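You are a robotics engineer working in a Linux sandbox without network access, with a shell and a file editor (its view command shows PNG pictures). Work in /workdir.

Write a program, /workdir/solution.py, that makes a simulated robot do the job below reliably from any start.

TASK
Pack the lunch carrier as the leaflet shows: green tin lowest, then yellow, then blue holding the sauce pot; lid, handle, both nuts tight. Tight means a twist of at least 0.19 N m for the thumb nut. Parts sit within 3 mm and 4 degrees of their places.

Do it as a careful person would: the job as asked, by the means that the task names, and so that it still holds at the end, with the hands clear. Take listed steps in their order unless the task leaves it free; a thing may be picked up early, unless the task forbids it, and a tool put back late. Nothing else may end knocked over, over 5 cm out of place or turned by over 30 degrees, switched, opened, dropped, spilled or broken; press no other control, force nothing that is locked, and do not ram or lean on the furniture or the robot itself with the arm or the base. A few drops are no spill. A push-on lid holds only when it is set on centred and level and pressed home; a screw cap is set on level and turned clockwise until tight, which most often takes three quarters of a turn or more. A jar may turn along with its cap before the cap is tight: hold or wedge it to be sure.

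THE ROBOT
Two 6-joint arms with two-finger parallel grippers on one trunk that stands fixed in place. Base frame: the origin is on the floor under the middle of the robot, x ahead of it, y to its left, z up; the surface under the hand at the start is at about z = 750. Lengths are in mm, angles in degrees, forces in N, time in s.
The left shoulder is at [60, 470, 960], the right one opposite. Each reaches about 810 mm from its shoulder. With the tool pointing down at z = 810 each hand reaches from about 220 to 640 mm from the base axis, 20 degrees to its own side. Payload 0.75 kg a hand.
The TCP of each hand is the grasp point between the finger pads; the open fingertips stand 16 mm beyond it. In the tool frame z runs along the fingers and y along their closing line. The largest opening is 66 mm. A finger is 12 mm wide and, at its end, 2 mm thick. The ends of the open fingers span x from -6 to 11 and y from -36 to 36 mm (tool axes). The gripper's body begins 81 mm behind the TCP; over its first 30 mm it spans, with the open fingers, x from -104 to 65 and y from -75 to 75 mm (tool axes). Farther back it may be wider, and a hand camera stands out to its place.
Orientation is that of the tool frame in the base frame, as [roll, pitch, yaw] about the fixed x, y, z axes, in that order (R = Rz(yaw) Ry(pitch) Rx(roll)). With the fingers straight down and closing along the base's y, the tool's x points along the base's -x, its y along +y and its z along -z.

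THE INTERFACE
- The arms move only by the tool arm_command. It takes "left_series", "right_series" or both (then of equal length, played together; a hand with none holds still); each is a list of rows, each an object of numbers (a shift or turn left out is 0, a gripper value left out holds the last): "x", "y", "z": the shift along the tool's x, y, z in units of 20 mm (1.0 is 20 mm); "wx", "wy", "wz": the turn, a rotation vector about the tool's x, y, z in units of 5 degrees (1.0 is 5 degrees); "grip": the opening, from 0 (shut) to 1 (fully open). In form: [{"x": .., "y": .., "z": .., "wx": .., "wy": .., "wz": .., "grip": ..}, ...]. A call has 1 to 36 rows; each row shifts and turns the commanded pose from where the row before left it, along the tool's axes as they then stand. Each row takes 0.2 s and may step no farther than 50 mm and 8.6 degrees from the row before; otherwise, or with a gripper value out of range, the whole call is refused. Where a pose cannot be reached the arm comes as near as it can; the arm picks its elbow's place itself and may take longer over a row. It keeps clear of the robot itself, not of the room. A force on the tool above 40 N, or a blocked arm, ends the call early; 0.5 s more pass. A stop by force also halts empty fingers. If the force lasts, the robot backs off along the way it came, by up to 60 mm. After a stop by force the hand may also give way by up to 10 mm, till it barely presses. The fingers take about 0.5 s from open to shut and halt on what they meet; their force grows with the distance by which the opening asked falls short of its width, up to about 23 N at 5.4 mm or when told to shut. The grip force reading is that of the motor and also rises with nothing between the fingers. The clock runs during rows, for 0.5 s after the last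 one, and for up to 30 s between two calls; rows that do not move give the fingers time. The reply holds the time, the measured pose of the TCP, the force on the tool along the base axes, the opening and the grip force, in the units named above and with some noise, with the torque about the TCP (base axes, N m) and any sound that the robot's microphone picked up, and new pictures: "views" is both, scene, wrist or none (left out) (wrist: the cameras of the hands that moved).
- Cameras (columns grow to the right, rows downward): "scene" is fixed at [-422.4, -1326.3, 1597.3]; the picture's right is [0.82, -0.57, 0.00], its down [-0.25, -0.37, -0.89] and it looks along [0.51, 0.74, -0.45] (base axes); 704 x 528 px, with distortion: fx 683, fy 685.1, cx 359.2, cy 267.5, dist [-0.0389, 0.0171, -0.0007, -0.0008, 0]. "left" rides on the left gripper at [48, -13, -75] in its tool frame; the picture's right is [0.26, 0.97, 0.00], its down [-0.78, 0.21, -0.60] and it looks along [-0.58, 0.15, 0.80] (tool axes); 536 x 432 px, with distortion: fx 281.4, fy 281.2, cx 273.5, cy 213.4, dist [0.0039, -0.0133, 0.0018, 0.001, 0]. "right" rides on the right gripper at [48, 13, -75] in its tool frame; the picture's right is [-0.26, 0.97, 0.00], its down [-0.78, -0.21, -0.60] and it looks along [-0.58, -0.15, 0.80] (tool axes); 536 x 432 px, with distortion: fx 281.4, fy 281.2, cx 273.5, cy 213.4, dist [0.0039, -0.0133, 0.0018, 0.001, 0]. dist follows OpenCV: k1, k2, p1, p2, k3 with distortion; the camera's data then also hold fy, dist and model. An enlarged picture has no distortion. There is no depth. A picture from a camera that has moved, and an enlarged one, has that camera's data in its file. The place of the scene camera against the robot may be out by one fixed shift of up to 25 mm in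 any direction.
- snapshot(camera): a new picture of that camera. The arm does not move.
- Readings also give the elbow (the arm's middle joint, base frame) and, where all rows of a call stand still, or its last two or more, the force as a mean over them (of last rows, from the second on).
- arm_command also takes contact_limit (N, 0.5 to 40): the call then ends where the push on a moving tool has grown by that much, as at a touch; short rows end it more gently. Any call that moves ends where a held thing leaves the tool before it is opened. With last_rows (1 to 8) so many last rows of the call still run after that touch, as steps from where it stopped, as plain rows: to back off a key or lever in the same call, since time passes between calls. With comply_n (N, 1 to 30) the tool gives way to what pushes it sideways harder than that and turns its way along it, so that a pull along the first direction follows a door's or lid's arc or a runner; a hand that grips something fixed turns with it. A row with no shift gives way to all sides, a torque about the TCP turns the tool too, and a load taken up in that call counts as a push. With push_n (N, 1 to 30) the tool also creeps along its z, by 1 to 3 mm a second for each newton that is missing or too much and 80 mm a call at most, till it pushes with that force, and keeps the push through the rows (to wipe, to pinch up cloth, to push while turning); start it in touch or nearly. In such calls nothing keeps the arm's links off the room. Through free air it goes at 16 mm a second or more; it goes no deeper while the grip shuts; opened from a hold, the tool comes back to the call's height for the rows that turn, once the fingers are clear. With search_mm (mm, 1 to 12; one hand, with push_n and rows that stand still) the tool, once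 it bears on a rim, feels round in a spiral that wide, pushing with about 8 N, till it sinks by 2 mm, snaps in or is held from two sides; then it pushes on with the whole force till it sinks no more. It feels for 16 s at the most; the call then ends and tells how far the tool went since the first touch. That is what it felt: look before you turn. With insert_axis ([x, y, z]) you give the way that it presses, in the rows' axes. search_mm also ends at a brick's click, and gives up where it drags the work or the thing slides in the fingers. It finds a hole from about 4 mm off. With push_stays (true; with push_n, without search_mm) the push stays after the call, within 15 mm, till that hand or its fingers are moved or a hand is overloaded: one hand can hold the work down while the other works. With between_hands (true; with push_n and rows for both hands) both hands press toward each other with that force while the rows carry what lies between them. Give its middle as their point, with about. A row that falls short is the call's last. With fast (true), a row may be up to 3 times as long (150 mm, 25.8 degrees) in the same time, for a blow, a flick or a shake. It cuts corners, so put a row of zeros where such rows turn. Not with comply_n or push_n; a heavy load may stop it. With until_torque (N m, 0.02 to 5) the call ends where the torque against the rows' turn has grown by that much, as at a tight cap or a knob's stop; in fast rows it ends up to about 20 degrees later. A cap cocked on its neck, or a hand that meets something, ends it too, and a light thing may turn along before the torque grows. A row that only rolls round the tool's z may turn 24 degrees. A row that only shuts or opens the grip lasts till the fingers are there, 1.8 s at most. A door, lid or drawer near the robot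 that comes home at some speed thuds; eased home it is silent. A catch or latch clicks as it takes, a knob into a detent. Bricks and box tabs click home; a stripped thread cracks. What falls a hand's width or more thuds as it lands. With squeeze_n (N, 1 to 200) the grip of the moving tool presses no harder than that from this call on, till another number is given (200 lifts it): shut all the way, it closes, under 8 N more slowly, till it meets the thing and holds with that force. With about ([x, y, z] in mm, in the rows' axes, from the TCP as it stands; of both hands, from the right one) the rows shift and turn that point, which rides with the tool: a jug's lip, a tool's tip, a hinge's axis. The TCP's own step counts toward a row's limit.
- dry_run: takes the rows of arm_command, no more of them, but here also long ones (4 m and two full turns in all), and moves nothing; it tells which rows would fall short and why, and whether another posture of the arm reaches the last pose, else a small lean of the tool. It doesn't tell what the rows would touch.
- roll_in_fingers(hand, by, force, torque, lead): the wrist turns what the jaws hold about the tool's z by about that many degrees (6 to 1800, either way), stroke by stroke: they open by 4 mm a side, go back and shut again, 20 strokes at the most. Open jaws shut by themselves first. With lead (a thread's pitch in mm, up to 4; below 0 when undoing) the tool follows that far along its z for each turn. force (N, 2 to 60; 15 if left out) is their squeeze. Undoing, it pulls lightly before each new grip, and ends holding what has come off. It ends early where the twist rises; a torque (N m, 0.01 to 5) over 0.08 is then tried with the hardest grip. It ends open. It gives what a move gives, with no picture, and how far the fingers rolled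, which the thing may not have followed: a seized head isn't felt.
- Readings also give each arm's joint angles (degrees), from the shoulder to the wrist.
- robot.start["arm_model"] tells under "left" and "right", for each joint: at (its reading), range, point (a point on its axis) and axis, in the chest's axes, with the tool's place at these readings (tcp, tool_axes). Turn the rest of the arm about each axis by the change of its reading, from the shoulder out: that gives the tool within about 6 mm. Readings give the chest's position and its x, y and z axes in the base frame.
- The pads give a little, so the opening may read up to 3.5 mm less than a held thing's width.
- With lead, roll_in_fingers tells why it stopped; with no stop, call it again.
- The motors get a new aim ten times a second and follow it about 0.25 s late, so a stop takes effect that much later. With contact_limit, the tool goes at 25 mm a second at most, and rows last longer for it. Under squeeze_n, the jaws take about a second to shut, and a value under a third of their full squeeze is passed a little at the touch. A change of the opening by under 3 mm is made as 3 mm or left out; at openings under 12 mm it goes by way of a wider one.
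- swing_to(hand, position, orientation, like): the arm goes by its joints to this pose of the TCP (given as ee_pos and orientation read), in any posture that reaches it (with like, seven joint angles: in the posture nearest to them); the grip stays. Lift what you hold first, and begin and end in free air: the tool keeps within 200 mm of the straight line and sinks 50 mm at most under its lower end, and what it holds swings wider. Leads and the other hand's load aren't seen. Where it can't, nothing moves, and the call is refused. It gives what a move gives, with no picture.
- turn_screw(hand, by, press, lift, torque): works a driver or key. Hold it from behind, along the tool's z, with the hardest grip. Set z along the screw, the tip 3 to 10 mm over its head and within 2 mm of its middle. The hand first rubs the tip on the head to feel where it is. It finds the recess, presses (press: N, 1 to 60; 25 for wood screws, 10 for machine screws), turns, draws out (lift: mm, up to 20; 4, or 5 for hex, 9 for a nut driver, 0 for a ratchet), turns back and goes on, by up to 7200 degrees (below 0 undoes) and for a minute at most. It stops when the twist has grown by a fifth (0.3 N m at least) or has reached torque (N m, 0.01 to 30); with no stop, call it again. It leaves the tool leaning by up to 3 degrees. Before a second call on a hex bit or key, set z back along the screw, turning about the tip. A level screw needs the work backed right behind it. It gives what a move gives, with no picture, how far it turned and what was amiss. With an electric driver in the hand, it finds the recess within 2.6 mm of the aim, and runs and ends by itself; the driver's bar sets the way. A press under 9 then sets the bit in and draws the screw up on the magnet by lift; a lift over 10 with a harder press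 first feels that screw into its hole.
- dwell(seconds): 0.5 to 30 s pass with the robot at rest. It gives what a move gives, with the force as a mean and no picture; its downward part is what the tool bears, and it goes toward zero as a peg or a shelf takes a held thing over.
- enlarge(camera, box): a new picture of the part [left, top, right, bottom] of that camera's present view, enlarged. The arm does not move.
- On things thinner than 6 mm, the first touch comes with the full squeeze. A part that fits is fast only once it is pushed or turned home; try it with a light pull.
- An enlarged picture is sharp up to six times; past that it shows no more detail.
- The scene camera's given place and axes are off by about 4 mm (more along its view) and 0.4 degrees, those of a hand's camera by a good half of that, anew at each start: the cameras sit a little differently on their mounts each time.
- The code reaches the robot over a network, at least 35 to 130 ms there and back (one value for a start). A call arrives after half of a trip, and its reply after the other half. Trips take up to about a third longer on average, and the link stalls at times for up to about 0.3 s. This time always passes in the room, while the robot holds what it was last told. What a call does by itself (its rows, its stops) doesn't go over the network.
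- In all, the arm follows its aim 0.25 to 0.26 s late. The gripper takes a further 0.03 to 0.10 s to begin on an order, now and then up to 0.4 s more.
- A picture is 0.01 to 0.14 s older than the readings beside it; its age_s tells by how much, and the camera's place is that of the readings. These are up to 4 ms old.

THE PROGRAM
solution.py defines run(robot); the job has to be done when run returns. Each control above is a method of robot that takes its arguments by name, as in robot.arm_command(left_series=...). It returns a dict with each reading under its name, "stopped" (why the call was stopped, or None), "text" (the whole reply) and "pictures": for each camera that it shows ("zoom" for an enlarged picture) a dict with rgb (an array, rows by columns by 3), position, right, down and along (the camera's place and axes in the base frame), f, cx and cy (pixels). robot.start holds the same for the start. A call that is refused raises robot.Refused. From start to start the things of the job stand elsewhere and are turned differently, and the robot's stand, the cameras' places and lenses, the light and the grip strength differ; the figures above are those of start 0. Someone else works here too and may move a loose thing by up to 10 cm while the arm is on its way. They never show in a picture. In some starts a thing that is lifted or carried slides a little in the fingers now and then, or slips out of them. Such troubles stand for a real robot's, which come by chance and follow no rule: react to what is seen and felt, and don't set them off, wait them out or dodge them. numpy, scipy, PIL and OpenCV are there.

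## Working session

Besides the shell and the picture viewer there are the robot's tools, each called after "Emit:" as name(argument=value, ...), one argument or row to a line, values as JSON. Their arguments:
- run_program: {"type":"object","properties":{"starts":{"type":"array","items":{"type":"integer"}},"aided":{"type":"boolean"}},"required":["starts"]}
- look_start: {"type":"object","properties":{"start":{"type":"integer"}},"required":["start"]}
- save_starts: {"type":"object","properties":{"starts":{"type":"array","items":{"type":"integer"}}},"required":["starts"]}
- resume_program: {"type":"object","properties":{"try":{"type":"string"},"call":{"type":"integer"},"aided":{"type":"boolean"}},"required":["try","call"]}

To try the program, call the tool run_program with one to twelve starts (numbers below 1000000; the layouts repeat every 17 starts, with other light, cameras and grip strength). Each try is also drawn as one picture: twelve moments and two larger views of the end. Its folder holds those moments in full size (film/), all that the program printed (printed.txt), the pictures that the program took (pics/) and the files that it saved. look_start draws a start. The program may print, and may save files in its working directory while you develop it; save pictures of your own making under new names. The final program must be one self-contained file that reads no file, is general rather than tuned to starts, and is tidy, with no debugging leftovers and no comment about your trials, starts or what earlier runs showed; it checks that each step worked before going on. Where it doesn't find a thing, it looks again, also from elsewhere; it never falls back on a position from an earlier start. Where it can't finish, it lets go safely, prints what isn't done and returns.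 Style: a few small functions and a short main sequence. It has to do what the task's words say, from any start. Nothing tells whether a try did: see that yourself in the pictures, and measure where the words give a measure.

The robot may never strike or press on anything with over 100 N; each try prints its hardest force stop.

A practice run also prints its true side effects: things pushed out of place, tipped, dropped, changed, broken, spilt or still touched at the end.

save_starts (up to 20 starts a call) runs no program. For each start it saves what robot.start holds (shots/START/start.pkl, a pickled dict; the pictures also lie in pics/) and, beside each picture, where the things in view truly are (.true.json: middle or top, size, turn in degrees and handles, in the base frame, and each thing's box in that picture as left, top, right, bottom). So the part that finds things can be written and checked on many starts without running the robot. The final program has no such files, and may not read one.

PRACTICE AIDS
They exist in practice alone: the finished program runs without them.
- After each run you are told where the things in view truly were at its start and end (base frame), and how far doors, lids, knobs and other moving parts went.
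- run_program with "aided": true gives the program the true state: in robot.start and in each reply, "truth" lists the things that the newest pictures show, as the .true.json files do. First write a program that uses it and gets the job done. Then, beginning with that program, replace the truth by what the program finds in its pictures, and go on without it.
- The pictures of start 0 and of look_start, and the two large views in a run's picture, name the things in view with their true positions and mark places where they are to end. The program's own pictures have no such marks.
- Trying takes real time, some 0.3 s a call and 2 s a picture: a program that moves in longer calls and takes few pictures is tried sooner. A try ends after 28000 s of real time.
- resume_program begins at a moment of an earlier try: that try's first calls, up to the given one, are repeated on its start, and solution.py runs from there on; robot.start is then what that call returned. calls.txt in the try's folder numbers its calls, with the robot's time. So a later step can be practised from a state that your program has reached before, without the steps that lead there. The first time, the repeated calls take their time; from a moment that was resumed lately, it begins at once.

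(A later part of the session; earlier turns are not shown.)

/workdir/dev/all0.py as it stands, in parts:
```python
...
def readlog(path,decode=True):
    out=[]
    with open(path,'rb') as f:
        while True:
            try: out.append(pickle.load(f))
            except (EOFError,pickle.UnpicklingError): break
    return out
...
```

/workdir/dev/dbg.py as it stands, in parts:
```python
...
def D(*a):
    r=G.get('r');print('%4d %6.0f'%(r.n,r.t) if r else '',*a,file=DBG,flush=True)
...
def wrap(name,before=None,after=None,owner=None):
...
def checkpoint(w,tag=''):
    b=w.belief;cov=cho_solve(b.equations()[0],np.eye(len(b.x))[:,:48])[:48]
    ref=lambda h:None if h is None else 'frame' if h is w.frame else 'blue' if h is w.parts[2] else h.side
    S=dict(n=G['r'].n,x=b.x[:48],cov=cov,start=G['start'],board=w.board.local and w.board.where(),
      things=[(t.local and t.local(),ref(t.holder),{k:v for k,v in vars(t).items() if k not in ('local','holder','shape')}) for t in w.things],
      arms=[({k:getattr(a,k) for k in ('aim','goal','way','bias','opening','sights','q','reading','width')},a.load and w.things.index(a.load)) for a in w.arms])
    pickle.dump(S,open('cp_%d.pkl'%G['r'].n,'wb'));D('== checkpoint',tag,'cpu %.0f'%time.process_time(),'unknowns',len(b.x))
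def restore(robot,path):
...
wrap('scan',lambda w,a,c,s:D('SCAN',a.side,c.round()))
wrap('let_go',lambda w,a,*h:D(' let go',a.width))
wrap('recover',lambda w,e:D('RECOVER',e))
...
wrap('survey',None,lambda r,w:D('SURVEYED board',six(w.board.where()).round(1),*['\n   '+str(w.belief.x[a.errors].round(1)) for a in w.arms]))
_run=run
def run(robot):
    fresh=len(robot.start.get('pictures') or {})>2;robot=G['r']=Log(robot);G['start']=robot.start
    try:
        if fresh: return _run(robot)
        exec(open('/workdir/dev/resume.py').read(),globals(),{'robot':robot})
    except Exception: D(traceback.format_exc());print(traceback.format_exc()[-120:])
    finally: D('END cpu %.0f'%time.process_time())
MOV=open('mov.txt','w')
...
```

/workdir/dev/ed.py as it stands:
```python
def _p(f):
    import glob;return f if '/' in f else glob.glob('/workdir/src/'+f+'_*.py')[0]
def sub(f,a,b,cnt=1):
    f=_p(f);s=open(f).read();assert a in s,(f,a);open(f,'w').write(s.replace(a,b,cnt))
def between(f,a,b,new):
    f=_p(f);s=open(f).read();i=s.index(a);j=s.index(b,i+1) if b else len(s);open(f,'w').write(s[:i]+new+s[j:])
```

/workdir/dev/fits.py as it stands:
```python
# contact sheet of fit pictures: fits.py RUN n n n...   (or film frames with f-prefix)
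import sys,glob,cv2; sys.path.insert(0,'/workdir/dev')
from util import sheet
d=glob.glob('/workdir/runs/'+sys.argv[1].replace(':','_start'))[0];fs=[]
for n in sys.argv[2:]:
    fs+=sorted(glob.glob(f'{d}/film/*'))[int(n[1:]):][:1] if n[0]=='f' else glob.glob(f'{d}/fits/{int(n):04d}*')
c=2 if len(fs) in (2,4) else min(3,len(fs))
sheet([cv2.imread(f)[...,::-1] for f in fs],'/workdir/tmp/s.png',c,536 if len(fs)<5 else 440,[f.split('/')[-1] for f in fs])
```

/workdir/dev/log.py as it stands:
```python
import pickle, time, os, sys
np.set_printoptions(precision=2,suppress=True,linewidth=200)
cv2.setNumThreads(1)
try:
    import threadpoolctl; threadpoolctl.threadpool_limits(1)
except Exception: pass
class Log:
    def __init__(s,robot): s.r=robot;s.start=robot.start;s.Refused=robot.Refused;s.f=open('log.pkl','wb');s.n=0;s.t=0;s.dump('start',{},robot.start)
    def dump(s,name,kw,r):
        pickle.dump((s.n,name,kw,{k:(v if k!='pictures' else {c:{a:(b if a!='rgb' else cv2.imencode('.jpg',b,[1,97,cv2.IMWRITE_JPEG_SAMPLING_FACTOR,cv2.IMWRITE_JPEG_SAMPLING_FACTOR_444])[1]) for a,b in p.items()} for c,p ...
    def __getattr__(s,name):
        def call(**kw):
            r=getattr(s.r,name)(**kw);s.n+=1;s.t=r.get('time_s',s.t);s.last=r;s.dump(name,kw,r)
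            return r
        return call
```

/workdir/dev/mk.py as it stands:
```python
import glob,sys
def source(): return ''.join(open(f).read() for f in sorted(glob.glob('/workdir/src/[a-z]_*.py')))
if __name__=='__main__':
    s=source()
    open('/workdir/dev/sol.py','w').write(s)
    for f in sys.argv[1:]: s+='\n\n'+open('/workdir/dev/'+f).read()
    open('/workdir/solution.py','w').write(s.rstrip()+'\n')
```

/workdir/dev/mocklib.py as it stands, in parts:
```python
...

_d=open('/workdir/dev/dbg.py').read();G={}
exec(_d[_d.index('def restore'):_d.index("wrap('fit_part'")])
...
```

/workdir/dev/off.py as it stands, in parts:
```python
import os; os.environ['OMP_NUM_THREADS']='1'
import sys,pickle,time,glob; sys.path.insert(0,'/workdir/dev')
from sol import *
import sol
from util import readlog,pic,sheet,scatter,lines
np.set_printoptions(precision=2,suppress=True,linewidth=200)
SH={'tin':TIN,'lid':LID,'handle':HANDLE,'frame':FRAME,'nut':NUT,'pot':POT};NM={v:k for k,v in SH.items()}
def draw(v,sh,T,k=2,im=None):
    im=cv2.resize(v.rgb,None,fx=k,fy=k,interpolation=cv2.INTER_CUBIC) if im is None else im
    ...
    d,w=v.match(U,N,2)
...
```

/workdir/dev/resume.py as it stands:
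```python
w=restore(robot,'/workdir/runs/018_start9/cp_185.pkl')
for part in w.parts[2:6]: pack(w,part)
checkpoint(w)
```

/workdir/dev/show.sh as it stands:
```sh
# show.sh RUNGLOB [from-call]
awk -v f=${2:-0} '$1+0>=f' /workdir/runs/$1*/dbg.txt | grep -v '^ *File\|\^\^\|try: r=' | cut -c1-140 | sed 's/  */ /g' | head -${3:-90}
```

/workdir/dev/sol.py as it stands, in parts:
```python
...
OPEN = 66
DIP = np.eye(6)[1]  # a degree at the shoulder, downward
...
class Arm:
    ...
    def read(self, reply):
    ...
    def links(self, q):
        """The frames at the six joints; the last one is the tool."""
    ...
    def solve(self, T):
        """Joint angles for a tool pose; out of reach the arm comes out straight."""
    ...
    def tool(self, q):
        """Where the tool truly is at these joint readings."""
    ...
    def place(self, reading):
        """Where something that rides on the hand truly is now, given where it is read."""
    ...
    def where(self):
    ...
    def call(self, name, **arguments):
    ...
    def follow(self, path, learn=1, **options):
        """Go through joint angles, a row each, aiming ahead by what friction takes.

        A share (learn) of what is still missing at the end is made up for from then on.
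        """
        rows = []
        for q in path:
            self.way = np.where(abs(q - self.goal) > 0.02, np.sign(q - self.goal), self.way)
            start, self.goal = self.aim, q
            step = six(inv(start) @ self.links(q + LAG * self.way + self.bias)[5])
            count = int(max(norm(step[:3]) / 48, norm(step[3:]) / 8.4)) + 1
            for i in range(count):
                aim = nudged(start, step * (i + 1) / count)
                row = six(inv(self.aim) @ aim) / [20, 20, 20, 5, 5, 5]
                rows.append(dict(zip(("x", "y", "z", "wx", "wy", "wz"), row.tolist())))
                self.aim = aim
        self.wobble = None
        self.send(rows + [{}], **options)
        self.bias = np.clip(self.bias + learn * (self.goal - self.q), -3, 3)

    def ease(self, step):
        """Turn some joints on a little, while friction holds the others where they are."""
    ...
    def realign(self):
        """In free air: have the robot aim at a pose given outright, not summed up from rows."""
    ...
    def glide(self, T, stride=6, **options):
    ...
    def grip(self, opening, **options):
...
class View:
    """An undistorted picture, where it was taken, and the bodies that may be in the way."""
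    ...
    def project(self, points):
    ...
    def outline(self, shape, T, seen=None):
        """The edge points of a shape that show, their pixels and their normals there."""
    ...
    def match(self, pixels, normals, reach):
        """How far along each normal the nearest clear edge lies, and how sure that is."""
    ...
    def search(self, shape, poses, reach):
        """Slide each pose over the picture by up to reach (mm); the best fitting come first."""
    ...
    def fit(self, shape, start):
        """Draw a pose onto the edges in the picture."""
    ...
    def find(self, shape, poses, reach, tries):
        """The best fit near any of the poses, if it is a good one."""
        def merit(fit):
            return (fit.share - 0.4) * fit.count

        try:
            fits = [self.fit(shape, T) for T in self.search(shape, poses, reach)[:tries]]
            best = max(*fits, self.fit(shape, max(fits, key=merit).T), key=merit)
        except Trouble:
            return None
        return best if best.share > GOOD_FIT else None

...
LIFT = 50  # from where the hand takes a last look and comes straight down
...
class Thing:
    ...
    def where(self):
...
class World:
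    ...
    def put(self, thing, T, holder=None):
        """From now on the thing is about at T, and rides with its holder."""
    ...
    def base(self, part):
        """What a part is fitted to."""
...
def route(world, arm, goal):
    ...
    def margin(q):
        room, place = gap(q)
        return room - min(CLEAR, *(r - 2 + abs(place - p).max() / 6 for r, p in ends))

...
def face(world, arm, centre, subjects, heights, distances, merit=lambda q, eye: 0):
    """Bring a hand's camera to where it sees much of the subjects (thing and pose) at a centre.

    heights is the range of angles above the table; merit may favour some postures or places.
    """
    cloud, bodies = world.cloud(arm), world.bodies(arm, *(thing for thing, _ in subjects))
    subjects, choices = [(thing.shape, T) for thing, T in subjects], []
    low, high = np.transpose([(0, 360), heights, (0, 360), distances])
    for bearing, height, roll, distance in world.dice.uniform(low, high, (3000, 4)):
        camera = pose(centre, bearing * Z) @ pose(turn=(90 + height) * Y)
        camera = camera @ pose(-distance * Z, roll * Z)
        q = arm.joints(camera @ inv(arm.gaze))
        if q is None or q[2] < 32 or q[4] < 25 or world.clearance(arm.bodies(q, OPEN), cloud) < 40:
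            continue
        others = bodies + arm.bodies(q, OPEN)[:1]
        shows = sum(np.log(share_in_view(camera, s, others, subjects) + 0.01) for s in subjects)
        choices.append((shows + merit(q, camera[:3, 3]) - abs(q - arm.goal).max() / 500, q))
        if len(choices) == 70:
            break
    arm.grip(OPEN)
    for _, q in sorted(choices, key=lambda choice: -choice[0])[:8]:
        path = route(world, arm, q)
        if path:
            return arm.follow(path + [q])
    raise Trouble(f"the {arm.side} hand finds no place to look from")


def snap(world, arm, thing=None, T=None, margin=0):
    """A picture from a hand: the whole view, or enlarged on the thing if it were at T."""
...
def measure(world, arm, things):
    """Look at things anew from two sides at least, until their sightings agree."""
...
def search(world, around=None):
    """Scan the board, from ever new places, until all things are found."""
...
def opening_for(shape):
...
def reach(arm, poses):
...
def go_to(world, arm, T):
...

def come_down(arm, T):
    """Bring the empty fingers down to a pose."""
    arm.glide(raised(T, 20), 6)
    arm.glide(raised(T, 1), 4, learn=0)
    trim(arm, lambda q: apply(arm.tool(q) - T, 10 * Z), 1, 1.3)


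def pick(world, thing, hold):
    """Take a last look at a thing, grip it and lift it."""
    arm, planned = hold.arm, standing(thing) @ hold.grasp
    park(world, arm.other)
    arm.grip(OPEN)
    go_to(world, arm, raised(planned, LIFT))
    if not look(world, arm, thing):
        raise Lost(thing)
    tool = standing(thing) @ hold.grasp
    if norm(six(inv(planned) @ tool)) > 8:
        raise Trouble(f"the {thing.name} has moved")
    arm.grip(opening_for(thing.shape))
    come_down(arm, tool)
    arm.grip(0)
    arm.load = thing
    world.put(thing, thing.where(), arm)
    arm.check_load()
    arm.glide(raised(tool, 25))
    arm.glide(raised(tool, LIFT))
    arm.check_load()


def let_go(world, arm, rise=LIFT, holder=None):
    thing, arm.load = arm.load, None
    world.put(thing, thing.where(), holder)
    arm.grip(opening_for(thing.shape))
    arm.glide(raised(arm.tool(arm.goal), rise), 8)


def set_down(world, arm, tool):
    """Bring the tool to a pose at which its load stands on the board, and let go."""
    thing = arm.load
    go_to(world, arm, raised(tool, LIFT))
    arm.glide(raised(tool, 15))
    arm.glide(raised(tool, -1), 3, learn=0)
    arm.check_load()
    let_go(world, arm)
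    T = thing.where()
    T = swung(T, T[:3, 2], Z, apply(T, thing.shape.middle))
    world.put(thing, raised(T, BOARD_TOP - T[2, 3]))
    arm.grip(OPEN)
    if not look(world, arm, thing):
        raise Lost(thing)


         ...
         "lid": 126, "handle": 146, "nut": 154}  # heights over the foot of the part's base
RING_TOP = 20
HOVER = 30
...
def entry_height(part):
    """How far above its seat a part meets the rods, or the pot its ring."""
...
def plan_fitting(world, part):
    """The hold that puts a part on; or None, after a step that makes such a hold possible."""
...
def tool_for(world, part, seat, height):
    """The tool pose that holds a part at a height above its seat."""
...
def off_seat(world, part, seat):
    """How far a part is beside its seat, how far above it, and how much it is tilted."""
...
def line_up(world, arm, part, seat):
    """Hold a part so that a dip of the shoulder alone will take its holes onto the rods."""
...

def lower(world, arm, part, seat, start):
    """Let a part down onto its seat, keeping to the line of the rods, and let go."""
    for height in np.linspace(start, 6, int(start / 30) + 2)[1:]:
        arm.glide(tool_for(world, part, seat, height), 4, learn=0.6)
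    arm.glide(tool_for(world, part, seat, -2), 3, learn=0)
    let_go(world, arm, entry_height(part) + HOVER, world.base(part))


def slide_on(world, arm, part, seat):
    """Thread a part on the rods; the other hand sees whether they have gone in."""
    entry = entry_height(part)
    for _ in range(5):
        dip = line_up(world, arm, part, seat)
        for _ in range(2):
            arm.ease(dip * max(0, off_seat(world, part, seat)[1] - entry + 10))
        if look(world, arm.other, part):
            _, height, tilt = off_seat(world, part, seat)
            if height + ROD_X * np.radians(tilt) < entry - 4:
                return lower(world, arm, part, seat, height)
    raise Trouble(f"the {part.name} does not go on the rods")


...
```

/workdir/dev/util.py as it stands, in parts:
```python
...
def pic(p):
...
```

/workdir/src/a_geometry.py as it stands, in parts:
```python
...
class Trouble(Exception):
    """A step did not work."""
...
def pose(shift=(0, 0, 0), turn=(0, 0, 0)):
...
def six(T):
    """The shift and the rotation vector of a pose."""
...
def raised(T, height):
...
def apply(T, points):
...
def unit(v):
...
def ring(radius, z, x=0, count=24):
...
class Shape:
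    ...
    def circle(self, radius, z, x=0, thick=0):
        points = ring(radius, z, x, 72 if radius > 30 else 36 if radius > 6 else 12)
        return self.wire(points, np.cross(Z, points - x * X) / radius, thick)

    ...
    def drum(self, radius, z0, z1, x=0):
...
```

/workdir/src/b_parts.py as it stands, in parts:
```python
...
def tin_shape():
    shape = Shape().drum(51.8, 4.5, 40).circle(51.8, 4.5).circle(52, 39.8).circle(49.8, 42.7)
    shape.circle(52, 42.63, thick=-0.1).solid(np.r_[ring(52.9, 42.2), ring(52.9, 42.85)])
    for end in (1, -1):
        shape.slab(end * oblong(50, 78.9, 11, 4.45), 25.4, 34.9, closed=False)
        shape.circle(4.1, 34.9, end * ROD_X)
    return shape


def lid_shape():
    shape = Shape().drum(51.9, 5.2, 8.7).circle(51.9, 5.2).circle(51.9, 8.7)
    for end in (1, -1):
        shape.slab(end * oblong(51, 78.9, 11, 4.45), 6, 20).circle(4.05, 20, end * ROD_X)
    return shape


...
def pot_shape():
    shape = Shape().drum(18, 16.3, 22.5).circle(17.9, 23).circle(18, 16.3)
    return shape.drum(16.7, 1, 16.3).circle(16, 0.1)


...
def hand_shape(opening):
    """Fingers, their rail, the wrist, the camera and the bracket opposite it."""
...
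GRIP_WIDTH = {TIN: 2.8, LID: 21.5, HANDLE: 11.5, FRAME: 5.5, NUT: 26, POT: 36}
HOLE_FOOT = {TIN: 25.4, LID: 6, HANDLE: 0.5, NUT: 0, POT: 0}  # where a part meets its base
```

View /workdir/tmp/s.png

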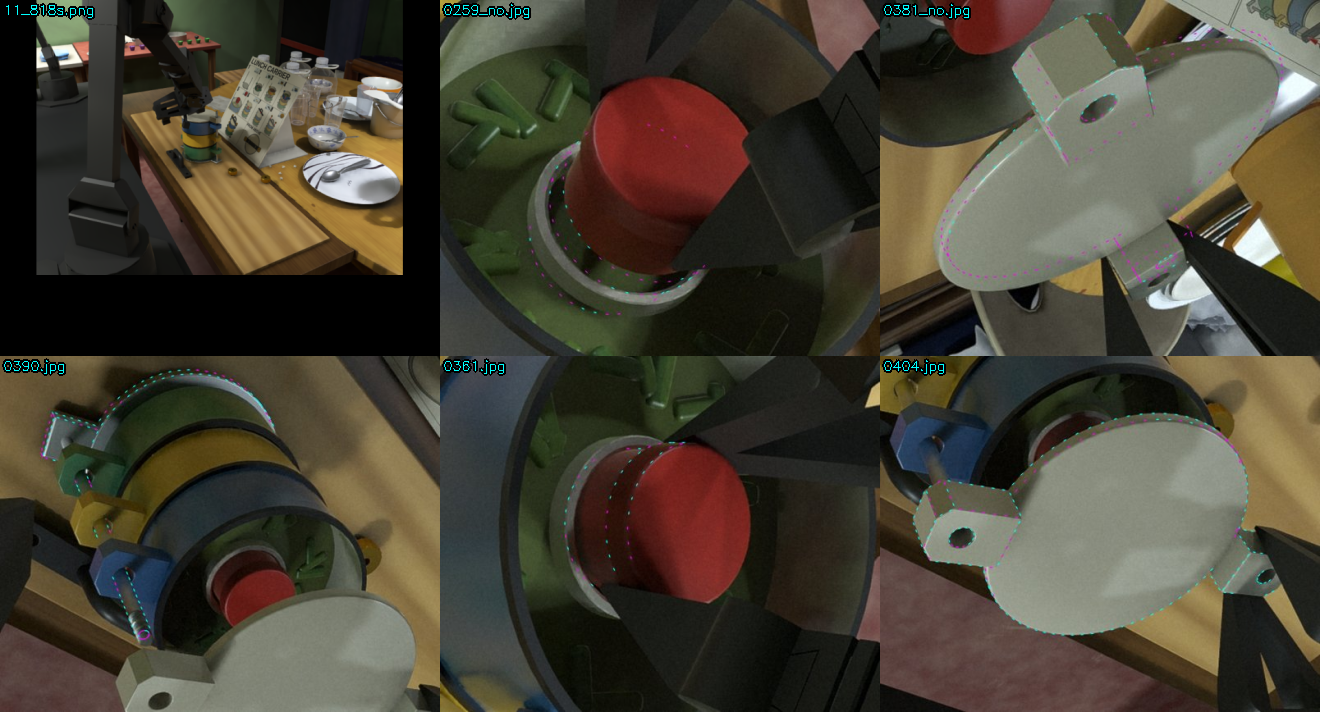

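```bash
cd /workdir && cat > tmp/e.py <<'EOF'
import sys; sys.path.insert(0,'/workdir/dev')
from ed import *
sub('j','''    arm.grip(OPEN)
    go_to(world, arm, raised(planned, LIFT))''','''    arm.grip(opening_for(thing.shape))
    go_to(world, arm, raised(planned, LIFT))''')
sub('j','''    arm.grip(opening_for(thing.shape))
    come_down''','''    come_down''')
sub('j','''    arm.grip(OPEN)
    if not look''','''    if not look''')
sub('g','''    arm.grip(OPEN)
    for _, q''','''    for _, q''')
sub('g','''            return arm.follow(path + [q])''','''            arm.follow(path + [q])
            return arm.grip(OPEN)''')
sub('f','''r - 2 + abs(place - p).max() / 6 for r, p in ends))''','''max(r, 2) - 2 + abs(place - p).max() / 6 for r, p in ends))''')
sub('d','''        self.bias = np.clip(self.bias + learn''','''        if norm(self.reading[:3, 3] - self.links(self.goal)[5][:3, 3]) > 30:
            self.realign()
            raise Trouble(f"the {self.side} hand is held up")
        self.bias = np.clip(self.bias + learn''')
sub('a','72 if radius > 30 else 36 if radius > 6 else 12','72 if radius > 10 else 36 if radius > 6 else 12')
sub('b','''.circle(51.9, 5.2).circle(51.9, 8.7)
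''','''.circle(51.9, 5.2).circle(51.9, 8.7)
    shape.skin = np.vstack([shape.skin, *(ring(radius, 8.7) for radius in (10, 25, 40))])
''')
sub('e','for T in self.search(shape, poses, reach)[:tries]]','for T in self.search(shape, poses, reach)[:tries] + poses[:1]]')
between('k','SEATS =','RING_TOP','''SEATS = {"green tin": 6.3, "yellow tin": 44.6, "blue tin": 82.9, "sauce pot": 12,
         "lid": 120.6, "handle": 140.6, "nut": 148.6}  # heights over the foot of the part's base
''')
between('k','def lower(','def slide_on(','''def jiggle(arm, size):
    """Move the tool to and fro by its wrist, so that its load drops into place."""
    middle = arm.goal
    J = np.transpose([(arm.links(middle + joint)[5] - arm.links(middle)[5])[:2, 3]
                      for joint in np.eye(6)]) * (0, 0, 0, 1, 1, 0)
    star = ring(size, 0, count=7)[np.arange(8) * 3 % 7, :2] @ np.linalg.pinv(J).T
    arm.follow([*(middle + star.repeat(2, axis=0)), middle], learn=0)


def seated(world, arm, part, seat):
    """Whether a hand sees the part in its place."""
    measure(world, arm, [part, world.base(part)])
    beside, above, tilt = off_seat(world, part, seat)
    return beside < 2.6 and above < 1.5 and tilt < (1.7 if part.shape.size > 50 else 3.5)


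def lower(world, arm, part, seat, start):
    """Let a part down onto its seat, keeping to the line of the rods, and let go."""
    for height in np.linspace(start, min(start, 8), int(start / 30) + 2)[1:]:
        arm.glide(tool_for(world, part, seat, height), 4, learn=0.6)
    arm.glide(tool_for(world, part, seat, -5), 3, learn=0)
    for size in (2, 3, 4, 5):
        arm.grip(0)
        jiggle(arm, size)
        release(world, arm, part, world.base(part))
        if seated(world, arm.other, part, seat):
            break
    arm.glide(raised(arm.tool(arm.goal), entry_height(part) + HOVER), 8)


''')
between('j','def let_go(','def set_down(','''def release(world, arm, thing, holder=None):
    arm.load = None
    world.put(thing, thing.where(), holder)
    arm.grip(opening_for(thing.shape))


''')
sub('j','''    let_go(world, arm)
''','''    release(world, arm, thing)
    arm.glide(raised(tool, LIFT), 8)
''')
sub('/workdir/dev/dbg.py',"wrap('let_go'","wrap('release'")
EOF
python tmp/e.py && python dev/mk.py log.py dbg.py && cat > dev/dims.py <<'EOF'
# per-wire-group residuals of the shapes over logged sightings:  dims.py SHAPE runs...
import sys; sys.path.insert(0,'/workdir/dev')
from off import *
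def sights(run,name=None):
    for d in sorted(glob.glob(f'/workdir/runs/{run}*')):
        L={n:r for n,_,_,r in readlog(d+'/log.pkl')}
        for n,nm,Tc,prior,b,bodies in readlog(d+'/sights.pkl'):
            if name in (None,nm):
                sh=lambda k:getattr(sol,k) if isinstance(k,str) else hand_shape(k)
                v=View(pic(L[n]['pictures']['zoom']),lambda:Tc,[(sh(k),Tc@T) for k,T in bodies])
                yield d[14:]+':%d'%n,sh(nm),v,Tc@prior,b and Tc@b[0],b and b[1]
if __name__=='__main__':
    S=[];ims=[]
    for run in sys.argv[2:]:
        for tag,sh,v,prior,T,share in sights(run,sys.argv[1]):
            if share and share>.5:
                try: f=v.fit(sh,T)
                except Trouble: continue
                seen,P,U,N=v.outline(sh,f.T);d,w=v.match(U,N,4)
                cx=np.where(abs(P[:,0])>60,np.sign(P[:,0])*68,0);rad=unit((P-cx[:,None]*X)*(1,1,0))
                J=np.c_[[((v.project(apply(f.T,P+e*.1))-U)*N).sum(1)*10 for e in (rad,Z)]].T
                S.append(np.c_[np.where(seen)[0],d,w,J]);ims.append(f.share)
    S=np.vstack(S);W=sh.wires[S[:,0].astype(int)];print(len(ims),'shares',np.percentile(ims,[5,25,50,75]))
    cx=np.where(abs(W[:,0])>60,np.sign(W[:,0])*68,0);r=np.hypot(W[:,0]-cx,W[:,1]);circ=abs((W[:,0]-cx)*W[:,3]+W[:,1]*W[:,4])<1e-6
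    keys=[('vert',round(a,1),abs(w[6])) if abs(w[5])>.9 else ('circ',round(a,1),w[2]) if c else ('line',w[2],abs(round(w[3],1))) for w,a,c in zip(W,r,circ)]
    for k in sorted(set(keys)):
        m=np.array([x==k for x in keys]);s=S[m];x=np.zeros(2)
        for _ in range(10):
            w=s[:,2]/(1+(s[:,1]-s[:,3:]@x)**2);x=np.linalg.solve(s[:,3:].T*w@s[:,3:]+3*np.eye(2),s[:,3:].T*w@s[:,1])
        print(*k,'n',m.sum(),'found %.2f'%np.mean((s[:,2]>0)&(abs(s[:,1])<1)),'dr,dz',x)
EOF
python dev/dims.py TIN 019;python dev/dims.py POT 019
```

```text
18 shares [0.72 0.75 0.77 0.8 ]
circ 4.1 34.9 n 232 found 0.62 dr,dz [-0.04  0.38]
circ 49.8 42.7 n 1071 found 0.91 dr,dz [-0.06 -0.03]
circ 51.8 4.5 n 288 found 0.86 dr,dz [-0.07 -0.15]
circ 52.0 39.8 n 491 found 0.93 dr,dz [0.29 0.36]
circ 52.0 42.63 n 672 found 0.83 dr,dz [ 0.12 -0.16]
line 25.4 0.0 n 63 found 0.63 dr,dz [ 0.04 -0.15]
line 25.4 0.7 n 62 found 0.71 dr,dz [0.16 0.1 ]
line 25.4 1.0 n 202 found 0.62 dr,dz [-0.04  0.23]
line 34.9 0.0 n 142 found 0.40 dr,dz [0.31 0.48]
line 34.9 0.7 n 128 found 0.59 dr,dz [0.14 0.36]
line 34.9 1.0 n 383 found 0.63 dr,dz [0.1  0.29]
vert 0.0 51.8 n 160 found 0.79 dr,dz [-0.05 -0.  ]
vert 12.7 0.0 n 137 found 0.60 dr,dz [0.08 0.  ]
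vert 12.8 0.0 n 111 found 0.30 dr,dz [0.37 0.  ]
22 shares [0.5  0.55 0.59 0.64]
circ 16.0 0.1 n 517 found 0.70 dr,dz [0.36 0.46]
circ 17.9 23.0 n 665 found 0.64 dr,dz [-0.02 -0.  ]
circ 18.0 16.3 n 528 found 0.41 dr,dz [ 0.03 -0.29]
vert 0.0 16.7 n 49 found 0.67 dr,dz [0.01 0.  ]
vert 0.0 18.0 n 32 found 0.94 dr,dz [-0.02  0.  ]
```

Emit:
run_program(
  starts=[9],
  aided=true,
)

```text
start 9: the program ran to its end; ended at 913 s after 471 calls; force stops 0; side effects: none; picture: runs/020_start9/film.png
truly, at the start (base frame, mm): carrier frame middle [430.0, -64.0, 839.0], turned -90.0 degrees; green food tin middle [435.0, 121.0, 779.0], turned -90.0 degrees; yellow food tin middle [351.0, -249.0, 779.0], turned -90.0 degrees; blue food tin middle [413.0, 310.0, 779.0], turned 33.0 degrees; red sauce pot middle [296.0, 61.0, 769.0], turned 35.0 degrees; carrier lid middle [460.0, -433.0, 768.0], turned 12.0 degrees; carrier handle middle [320.0, -59.0, 781.0], turned -90.0 degrees; thumb nut middle [436.0, -176.0, 765.0], turned -13.0 degrees; thumb nut middle [497.0, -248.0, 765.0], turned -66.0 degrees; long bamboo board middle [395.0, -64.0, 754.0], turned -90.0 degrees; rice crumb middle [562.0, -226.0, 753.0], turned -90.0 degrees; rice crumb middle [590.0, -202.0, 753.0], turned -20.0 degrees; lunch leaflet middle [613.0, -35.0, 874.0], turned -90.0 degrees; rice crumb middle [622.0, -214.0, 753.0], turned -170.0 degrees; dirty spoon middle [730.0, -311.0, 766.0], turned 1.0 degrees; swirl plate middle [710.0, -342.0, 761.0], turned -90.0 degrees
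truly, at the end (base frame, mm): carrier frame middle [405.0, -33.0, 839.0], turned -68.0 degrees; green food tin middle [405.0, -34.0, 786.0], turned -69.0 degrees; yellow food tin middle [405.0, -34.0, 824.0], turned -68.0 degrees; blue food tin middle [406.0, -33.0, 862.0], turned 112.0 degrees; red sauce pot middle [406.0, -33.0, 865.0], turned 64.0 degrees; carrier lid middle [405.0, -33.0, 889.0], turned 113.0 degrees; carrier handle middle [406.0, -32.0, 922.0], turned -68.0 degrees; thumb nut middle [436.0, -175.0, 765.0], turned -13.0 degrees; thumb nut middle [497.0, -248.0, 765.0], turned -66.0 degrees; long bamboo board middle [395.0, -64.0, 754.0], turned -90.0 degrees; lunch leaflet middle [613.0, -35.0, 874.0], turned -90.0 degrees; rice crumb middle [562.0, -226.0, 753.0], turned -90.0 degrees; rice crumb middle [590.0, -202.0, 753.0], turned -20.0 degrees; dish rag middle [669.0, 264.0, 753.0], its own corners [[570.0, 370.0, 754.0], [652.0, 122.0, 754.0], [762.0, 159.0, 755.0], [684.0, 404.0, 753.0]], 99% lying open; rice crumb middle [550.0, -248.0, 753.0], turned 50.0 degrees; rice crumb middle [622.0, -214.0, 753.0], turned -170.0 degrees
```

```bash
cd /workdir && sh dev/show.sh 020 72 400 | grep -v "saw \|trimmed\|checkpoint slide"
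```

```text
 85 207 held 5.5
 88 214 let go 5.8
 91 217 == checkpoint fit_part green tin cpu 27 unknowns 234
 91 217 PICK green tin left lean 15 [-0. 51. 43.] -> [401. -31. 766. 1. 1. 112.]
 103 240 held 3.5
 117 268 off_seat green tin [ 2.1 140. 1.5]
 129 281 off_seat green tin [ 0.8 137.5 1. ]
 129 281 off_seat green tin [ 0.8 137.5 1. ]
 130 284 off_seat green tin [ 2.7 121.6 1.1]
 132 284 off_seat green tin [ 3.1 120.5 1.1]
 139 301 let go 3.5
 153 331 off_seat green tin [ 1.5 -0.8 0.2]
 154 337 == checkpoint fit_part yellow tin cpu 39 unknowns 324
 154 337 PICK yellow tin right lean 0 [-38. 34. 43.] -> [403. -32. 803. 0. 0. 113.]
 163 359 held 2.5
 180 389 off_seat yellow tin [ 1.3 96.1 0.6]
 188 397 off_seat yellow tin [ 0.8 97.9 0.8]
 188 397 off_seat yellow tin [ 0.8 97.9 0.8]
 189 399 off_seat yellow tin [ 1.7 88.9 0.8]
 191 401 off_seat yellow tin [ 3.3 78.2 1.3]
 196 414 let go 2.5
 204 431 off_seat yellow tin [1.2 0.1 0.3]
 205 436 == checkpoint fit_part blue tin cpu 47 unknowns 390
 205 436 PICK blue tin left lean 15 [29. 42. 42.] -> [404. -32. 841. 0. 0. 111.]
 216 459 held 2.3
 229 484 off_seat blue tin [ 0.7 61.4 0.8]
 230 484 off_seat blue tin [ 0.7 61.4 0.8]
 230 484 off_seat blue tin [ 0.7 61.4 0.8]
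 231 487 off_seat blue tin [ 0.9 42.9 0.9]
 233 488 off_seat blue tin [ 0.8 42.8 0.9]
 237 498 let go 2.3
 244 507 off_seat blue tin [ 1.8 -0.9 0.4]
 245 511 == checkpoint fit_part sauce pot cpu 55 unknowns 456
 245 511 PICK sauce pot right lean 0 [-2. -0. 28.] -> [405. -32. 852. -0. 0. 22.]
 256 541 held 34.0
 273 582 off_seat sauce pot [ 0.3 13.7 1.5]
 283 593 off_seat sauce pot [ 1.1 11.6 2.1]
 283 593 off_seat sauce pot [ 1.1 11.6 2.1]
 284 595 off_seat sauce pot [0.5 1. 1.8]
 286 596 no fit POT [405. -32. 853.] 0.49/43
 302 636 off_seat sauce pot [ 1.1 12.8 0.6]
 321 655 off_seat sauce pot [ 0.9 18.8 1.3]
 321 655 off_seat sauce pot [ 0.9 18.8 1.3]
 322 658 off_seat sauce pot [0.8 0.9 1. ]
 324 659 off_seat sauce pot [0.9 0.8 0.9]
 327 666 let go 34.0
 333 675 no fit POT [405. -32. 852.] None
 337 681 off_seat sauce pot [ 0.6 -0. 1.2]
 338 684 == checkpoint fit_part lid cpu 72 unknowns 564
 338 684 PICK lid right lean 0 [-64. 0. 22.] -> [403. -31. 879. 0. -0. 112.]
 349 710 held 21.9
 364 739 off_seat lid [ 0.5 40.4 0.5]
 377 752 off_seat lid [ 0.3 42.1 0.3]
 377 752 off_seat lid [ 0.3 42.1 0.3]
 378 755 off_seat lid [ 2. 32.7 1.3]
 380 756 off_seat lid [ 2.5 22.9 2.1]
 383 765 let go 21.6
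 390 776 off_seat lid [ 1.2 -0.3 0.1]
 391 780 == checkpoint fit_part handle cpu 80 unknowns 630
 391 780 PICK handle right lean 44 [-4. 0. 43.] -> [403. -31. 899. -0. -0. 112.]
 401 803 held 10.8
 416 836 off_seat handle [ 1.1 28.6 0.9]
 431 852 off_seat handle [ 0.4 24.4 0.4]
 431 852 off_seat handle [ 0.4 24.4 0.4]
 432 854 off_seat handle [ 1.9 19.3 0.1]
 434 856 off_seat handle [ 2.3 19.1 0.5]
 445 873 off_seat handle [ 0.2 26.4 1.5]
 457 887 off_seat handle [ 0.6 25.6 1.9]
 457 887 off_seat handle [ 0.6 25.6 1.9]
 458 889 off_seat handle [ 0.7 14.6 0.6]
 460 890 off_seat handle [ 0.4 12.4 0.7]
 463 898 let go 10.8
 470 910 off_seat handle [ 1.4 -0.4 0.3]
 471 913 END cpu 92
```

```bash
cd /workdir && cat > tmp/e.py <<'EOF'
import sys; sys.path.insert(0,'/workdir/dev')
from ed import *
between('k','SEATS =','RING_TOP','''SEATS = {"green tin": 6.3, "yellow tin": 44.4, "blue tin": 82.5, "sauce pot": 12.4,
         "lid": 120.6, "handle": 140.6, "nut": 149}  # heights over the foot of the part's base
''')
sub('b','circle(52, 39.8)','circle(52.1, 40.1)')
sub('b','25.4, 34.9, closed','25.5, 35.2, closed');sub('b','circle(4.1, 34.9','circle(4.05, 35.2');sub('b','TIN: 25.4','TIN: 25.5')
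sub('b','.circle(18, 16.3)','.circle(18, 16)');sub('b','circle(16, 0.1)','circle(16.4, 0.5)');sub('b','drum(18, 16.3, 22.5)','drum(18, 16, 22.5)');sub('b','drum(16.7, 1, 16.3)','drum(16.7, 1, 16)')
sub('/workdir/dev/dbg.py',"    finally: D('END cpu %.0f'%time.process_time())","    finally: checkpoint(G['w'],'END')")
sub('/workdir/dev/dbg.py',"_run=run","wrap('__init__',lambda w,r:G.update(w=w),owner=World)\n_run=run")
sub('/workdir/dev/dbg.py',"        exec(open('/workdir/dev/resume.py').read(),globals(),{'robot':robot})","        globals()['robot']=robot;exec(open('/workdir/dev/resume.py').read(),globals())")
EOF
python tmp/e.py && python dev/mk.py log.py dbg.py && cat > dev/resume.py <<'EOF'
now=robot.start
w=restore(robot,'/workdir/runs/020_start9/cp_391.pkl');robot.n=471
for a in w.arms: a.read(now);a.realign();a.opening=a.width
w.put(w.parts[5],w.frame.where()@pose(140.6*Z),w.frame)
part=w.parts[6];hold=plan_fitting(w,part) or plan_fitting(w,part);a=hold.arm
seat = inv(w.frame.where()) @ hold.place
pick(w, part, hold)
go_to(w, a, tool_for(w, part, seat, entry_height(part) + HOVER))
checkpoint(w,'hover %s'%six(seat))
line_up(w,a,part,seat)
EOF
```

```text
(no output)
```

Emit:
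resume_program(
  try="020_start9",
  call=471,
  aided=true,
)

```text
start 9: the program ran to its end; ended at 993 s after 46 calls; force stops 0; side effects: lc nut is still touched; picture: runs/021_start9/film.png
truly, at the start (base frame, mm): carrier frame middle [430.0, -64.0, 839.0], turned -90.0 degrees; green food tin middle [435.0, 121.0, 779.0], turned -90.0 degrees; yellow food tin middle [351.0, -249.0, 779.0], turned -90.0 degrees; blue food tin middle [413.0, 310.0, 779.0], turned 33.0 degrees; red sauce pot middle [296.0, 61.0, 769.0], turned 35.0 degrees; carrier lid middle [460.0, -433.0, 768.0], turned 12.0 degrees; carrier handle middle [320.0, -59.0, 781.0], turned -90.0 degrees; thumb nut middle [436.0, -176.0, 765.0], turned -13.0 degrees; thumb nut middle [497.0, -248.0, 765.0], turned -66.0 degrees; long bamboo board middle [395.0, -64.0, 754.0], turned -90.0 degrees; rice crumb middle [562.0, -226.0, 753.0], turned -90.0 degrees; rice crumb middle [590.0, -202.0, 753.0], turned -20.0 degrees; lunch leaflet middle [613.0, -35.0, 874.0], turned -90.0 degrees; rice crumb middle [622.0, -214.0, 753.0], turned -170.0 degrees; dirty spoon middle [730.0, -311.0, 766.0], turned 1.0 degrees; swirl plate middle [710.0, -342.0, 761.0], turned -90.0 degrees
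truly, at the end (base frame, mm): carrier frame middle [405.0, -33.0, 839.0], turned -68.0 degrees; green food tin middle [405.0, -34.0, 786.0], turned -69.0 degrees; yellow food tin middle [405.0, -34.0, 824.0], turned -68.0 degrees; blue food tin middle [406.0, -33.0, 862.0], turned 112.0 degrees; red sauce pot middle [406.0, -33.0, 865.0], turned 64.0 degrees; carrier lid middle [405.0, -33.0, 889.0], turned 113.0 degrees; carrier handle middle [406.0, -32.0, 922.0], turned -68.0 degrees; thumb nut middle [436.0, -175.0, 765.0], turned -13.0 degrees; thumb nut middle [432.0, -95.0, 932.0], turned -69.0 degrees; long bamboo board middle [395.0, -64.0, 754.0], turned -90.0 degrees; lunch leaflet middle [613.0, -35.0, 874.0], turned -90.0 degrees; rice crumb middle [562.0, -226.0, 753.0], turned -90.0 degrees; rice crumb middle [590.0, -202.0, 753.0], turned -20.0 degrees; rice crumb middle [622.0, -214.0, 753.0], turned -170.0 degrees; dish rag middle [669.0, 264.0, 753.0], its own corners [[570.0, 370.0, 754.0], [652.0, 122.0, 754.0], [762.0, 159.0, 755.0], [684.0, 404.0, 753.0]], 99% lying open; flower mug middle [784.0, 114.0, 798.0], turned 73.0 degrees
```

```bash
cd /workdir && sh dev/show.sh 021 72 400; python dev/fits.py 021:9 $(ls runs/021*/fits | cut -c1-4 | tail -9)
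```

```text
 473 915 PICK nut right lean 15 [-1. -1. 20.] -> [ 475. -253. 758. 0. 0. 1.]
 478 932 saw nut r 0.67/84 n 2 flat [ 496.6 -246.9 757.2] err [-0.4 1.1 -0.8] yaw 0.0 tilt 0.1/0 z [758.0, 772.0]
 480 936 trimmed in 0 [ 0.3 -0.4 0.7] w 39.8
 483 941 held 24.6
 486 946 let go 24.6
 489 950 saw nut r 0.70/90 n 1 flat [ 472.3 -252. 757.9] err [-0.7 1. -0.1] yaw 0.0 tilt 0.0/0 z [758.0, 772.0]
 489 950 PICK nut right lean 0 [ 0. 0. 20.] -> [429. -94. 907. -0. -0. -8.]
 491 954 saw nut r 0.96/90 n 2 flat [ 472.5 -252.1 757.9] err [-0.5 0.9 -0.1] yaw 0.0 tilt 0.0/0 z [758.0, 772.0]
 497 962 trimmed in 4 [-0.1 -0.6 -1.4] w 39.8
 500 967 held 25.1
 501 970 == checkpoint hover [ -68. 0. 149. 0. -0. -120.] cpu 4 unknowns 156
 504 976 saw nut l 0.58/99 n 1 [423.3 -83.6 950.1] err [-8.7 10.1 5.1] yaw 0.0 tilt 1.8/1 z [945.0, 960.0]
 505 976 saw frame l 0.63/130 n 1 flat [403.9 -30.6 758. ] err [-1.1 2.4 0. ] yaw 0.6 tilt 0.0/0 z [758.0, 920.0]
 507 984 saw nut l 0.73/41 n 2 [430.6 -92.1 943. ] err [-1.5 1.8 -1. ] yaw 0.0 tilt 1.5/0 z [943.0, 958.0]
 508 984 saw frame l 0.65/138 n 2 flat [404.2 -30.7 758. ] err [-0.8 2.4 -0. ] yaw 0.6 tilt 0.0/0 z [758.0, 920.0]
 511 989 trimmed in 2 [ 0.5 -0.1 0.5 -0.1 1.9] w 25.1
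 512 989 no fit NUT [431. -93. 928.] 0.41/70
 512 989 off_seat nut [ 0.9 20.9 1.1]
 516 993 trimmed in 4 [ 0.1 -0.1 0.1 -0.1 -1.5] w 25.1
 517 993 no fit NUT [431. -93. 924.] 0.41/70
 517 993 off_seat nut [ 0.4 17.5 0.6]
 517 993 == checkpoint END cpu 6 unknowns 180
```

View /workdir/tmp/s.png

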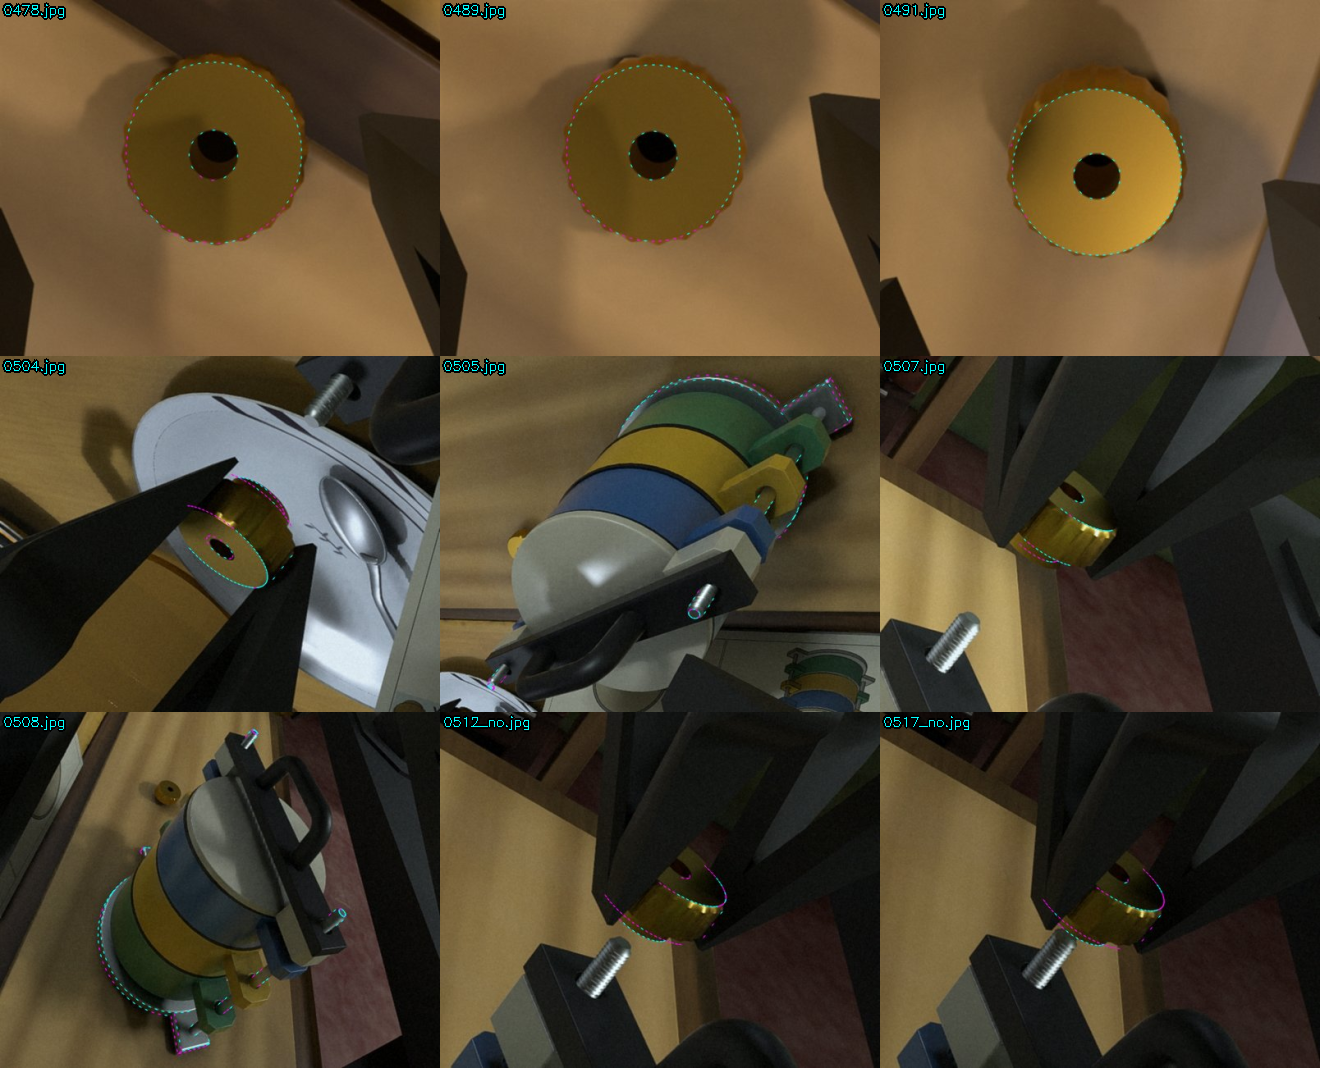

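```bash
cd /workdir && cat > dev/nutx.py <<'EOF'
IMS=[];LAB=[]
def st(tag,r=None,pic=True):
    r=r or robot.last
    msg=(tag,'q6 %.0f'%a.q[5],a.reading[:3,3],'w',a.width,'F',r.get(a.side+'_contact_force'),'M',r.get(a.side+'_torque'),[l for l in r['text'].split('\n') if not l.startswith(('left_','right_','chest','time','left j','right j'))])
    if pic:
        v=snap(w,a.other,part,w.frame.where()@raised(seat,8),14);IMS.append(v.rgb);LAB.append(tag)
        tt=[(t['centre'],t['yaw'],t['tilt']) for t in robot.last['truth'] if ('nut' in t['name'] and norm(np.subtract(t['centre'],a.reading[:3,3]))<60) or 'frame' in t['name']]
        cv2.imwrite('fits/%04d.jpg'%robot.n,v.rgb[...,::-1])
        msg+=(tt,)
    D(*msg)
def turn(deg,step=8):
    a.follow(np.linspace(a.goal,a.goal+np.eye(6)[5]*deg*a.sign,int(abs(deg)/step)+2)[1:],0)
EOF
cat > dev/resume.py <<'EOF'
w=restore(robot,'/workdir/runs/021_start9/cp_517.pkl');exec(open('/workdir/dev/nutx.py').read())
part=w.parts[6];a=w.arms[1];seat=pose((-68,0,149),-120*Z)
dip=DIP*np.degrees(1/reach(a,part.where()))
for k in range(4):
    a.ease(dip*4);st('dip')
for k in range(3):
    turn(60);st('turn')
checkpoint(w)
r=a.call('roll_in_fingers',hand='right',by=720,force=15,torque=0.25,lead=1);st('roll',r)
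r=a.call('roll_in_fingers',hand='right',by=1800,force=15,torque=0.25,lead=1);st('roll',r)
EOF
```

```text
(no output)
```

Emit:
resume_program(
  try="021_start9",
  call=517,
  aided=true,
)

```text
start 9: the program ran to its end; ended at 1002 s after 11 calls; force stops 0; side effects: lc nut is still touched; picture: runs/022_start9/film.png
truly, at the start (base frame, mm): carrier frame middle [430.0, -64.0, 839.0], turned -90.0 degrees; green food tin middle [435.0, 121.0, 779.0], turned -90.0 degrees; yellow food tin middle [351.0, -249.0, 779.0], turned -90.0 degrees; blue food tin middle [413.0, 310.0, 779.0], turned 33.0 degrees; red sauce pot middle [296.0, 61.0, 769.0], turned 35.0 degrees; carrier lid middle [460.0, -433.0, 768.0], turned 12.0 degrees; carrier handle middle [320.0, -59.0, 781.0], turned -90.0 degrees; thumb nut middle [436.0, -176.0, 765.0], turned -13.0 degrees; thumb nut middle [497.0, -248.0, 765.0], turned -66.0 degrees; long bamboo board middle [395.0, -64.0, 754.0], turned -90.0 degrees; rice crumb middle [562.0, -226.0, 753.0], turned -90.0 degrees; rice crumb middle [590.0, -202.0, 753.0], turned -20.0 degrees; lunch leaflet middle [613.0, -35.0, 874.0], turned -90.0 degrees; rice crumb middle [622.0, -214.0, 753.0], turned -170.0 degrees; dirty spoon middle [730.0, -311.0, 766.0], turned 1.0 degrees; swirl plate middle [710.0, -342.0, 761.0], turned -90.0 degrees
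truly, at the end (base frame, mm): carrier frame middle [406.0, -32.0, 839.0], turned -68.0 degrees; green food tin middle [406.0, -33.0, 786.0], turned -68.0 degrees; yellow food tin middle [406.0, -33.0, 824.0], turned -67.0 degrees; blue food tin middle [407.0, -33.0, 862.0], turned 113.0 degrees; carrier lid middle [406.0, -32.0, 889.0], turned 113.0 degrees; carrier handle middle [406.0, -31.0, 922.0], turned -68.0 degrees; thumb nut middle [436.0, -175.0, 765.0], turned -13.0 degrees; thumb nut middle [432.0, -95.0, 920.0], turned -136.0 degrees; long bamboo board middle [396.0, -64.0, 754.0], turned -90.0 degrees; lunch leaflet middle [613.0, -35.0, 874.0], turned -90.0 degrees; rice crumb middle [562.0, -226.0, 753.0], turned -90.0 degrees; rice crumb middle [590.0, -202.0, 753.0], turned -20.0 degrees; rice crumb middle [550.0, -248.0, 753.0], turned 50.0 degrees; rice crumb middle [622.0, -214.0, 753.0], turned -170.0 degrees; dish rag middle [669.0, 264.0, 753.0], its own corners [[570.0, 370.0, 754.0], [652.0, 122.0, 754.0], [762.0, 159.0, 755.0], [684.0, 404.0, 753.0]], 99% lying open; dirty teaspoon middle [763.0, -196.0, 790.0], turned -104.0 degrees
{self.side} arm stopped: {reply['stopped'] or 'out of reach'}")
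<run_path>.Trouble: the right arm stopped: out of reach
```

```bash
cd /workdir && sed 's/  */ /g' runs/022*/dbg.txt; python dev/fits.py 022:9 $(ls runs/022*/fits | cut -c1-4 | tail -6)
```

```text
 519 994 dip q6 114 [430. -95.3 940.5] w 25.1 F [-5.6, -5.8, -1.8] M [0.12, -0.15, 0.02] [] [([405.0, -33.0, 839.0], -68.0, 0), ([432.0, -94.0, 928.0], -69.0, 1)]
 521 996 dip q6 114 [429.8 -95.2 938.3] w 25.1 F [-3.0, -3.1, 2.6] M [-0.11, 0.08, -0.02] [] [([405.0, -33.0, 839.0], -68.0, 0), ([432.0, -94.0, 926.0], -69.0, 1)]
 523 997 dip q6 114 [429.9 -95.2 938.1] w 25.1 F [-1.5, -2.1, 7.2] M [-0.24, 0.12, 0.03] [] [([405.0, -33.0, 839.0], -68.0, 0), ([432.0, -94.0, 926.0], -69.0, 1)]
 525 998 dip q6 114 [430. -95.2 937.8] w 25.1 F [-0.7, -1.7, 10.4] M [-0.21, 0.2, 0.02] [] [([405.0, -33.0, 839.0], -68.0, 0), ([432.0, -94.0, 926.0], -69.0, 2)]
 527 1001 turn q6 174 [430.5 -95.3 931.1] w 24.6 F [-7.1, -9.5, 1.1] M [0.14, -0.05, 0.03] [] [([406.0, -32.0, 839.0], -68.0, 0), ([432.0, -95.0, 920.0], -135.0, 0)]
 528 1002 !! send the right arm stopped: out of reach
 528 1002 Traceback (most recent call last):
 File "solution.py", line 1616, in run
 globals()['robot']=robot;exec(open('/workdir/dev/resume.py').read(),globals())
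 ~~~~^^^^^^^^^^^^^^^^^^^^^^^^^^^^^^^^^^^^^^^^^^^^^^^^^
 File "<string>", line 7, in <module>
 File "<string>", line 12, in turn
 File "solution.py", line 1564, in g
 try: r=f(*a,**k)
 ~^^^^^^^^
 File "solution.py", line 448, in follow
 self.send(rows + [{}], **options)
 ~~~~~~~~~^^^^^^^^^^^^^^^^^^^^^^^^
 File "solution.py", line 1564, in g
 try: r=f(*a,**k)
 ~^^^^^^^^
 File "solution.py", line 429, in send
 raise Trouble(f"the {self.side} arm stopped: {reply['stopped'] or 'out of reach'}")
<run_path>.Trouble: the right arm stopped: out of reach

 528 1002 == checkpoint END cpu 1 unknowns 114
```

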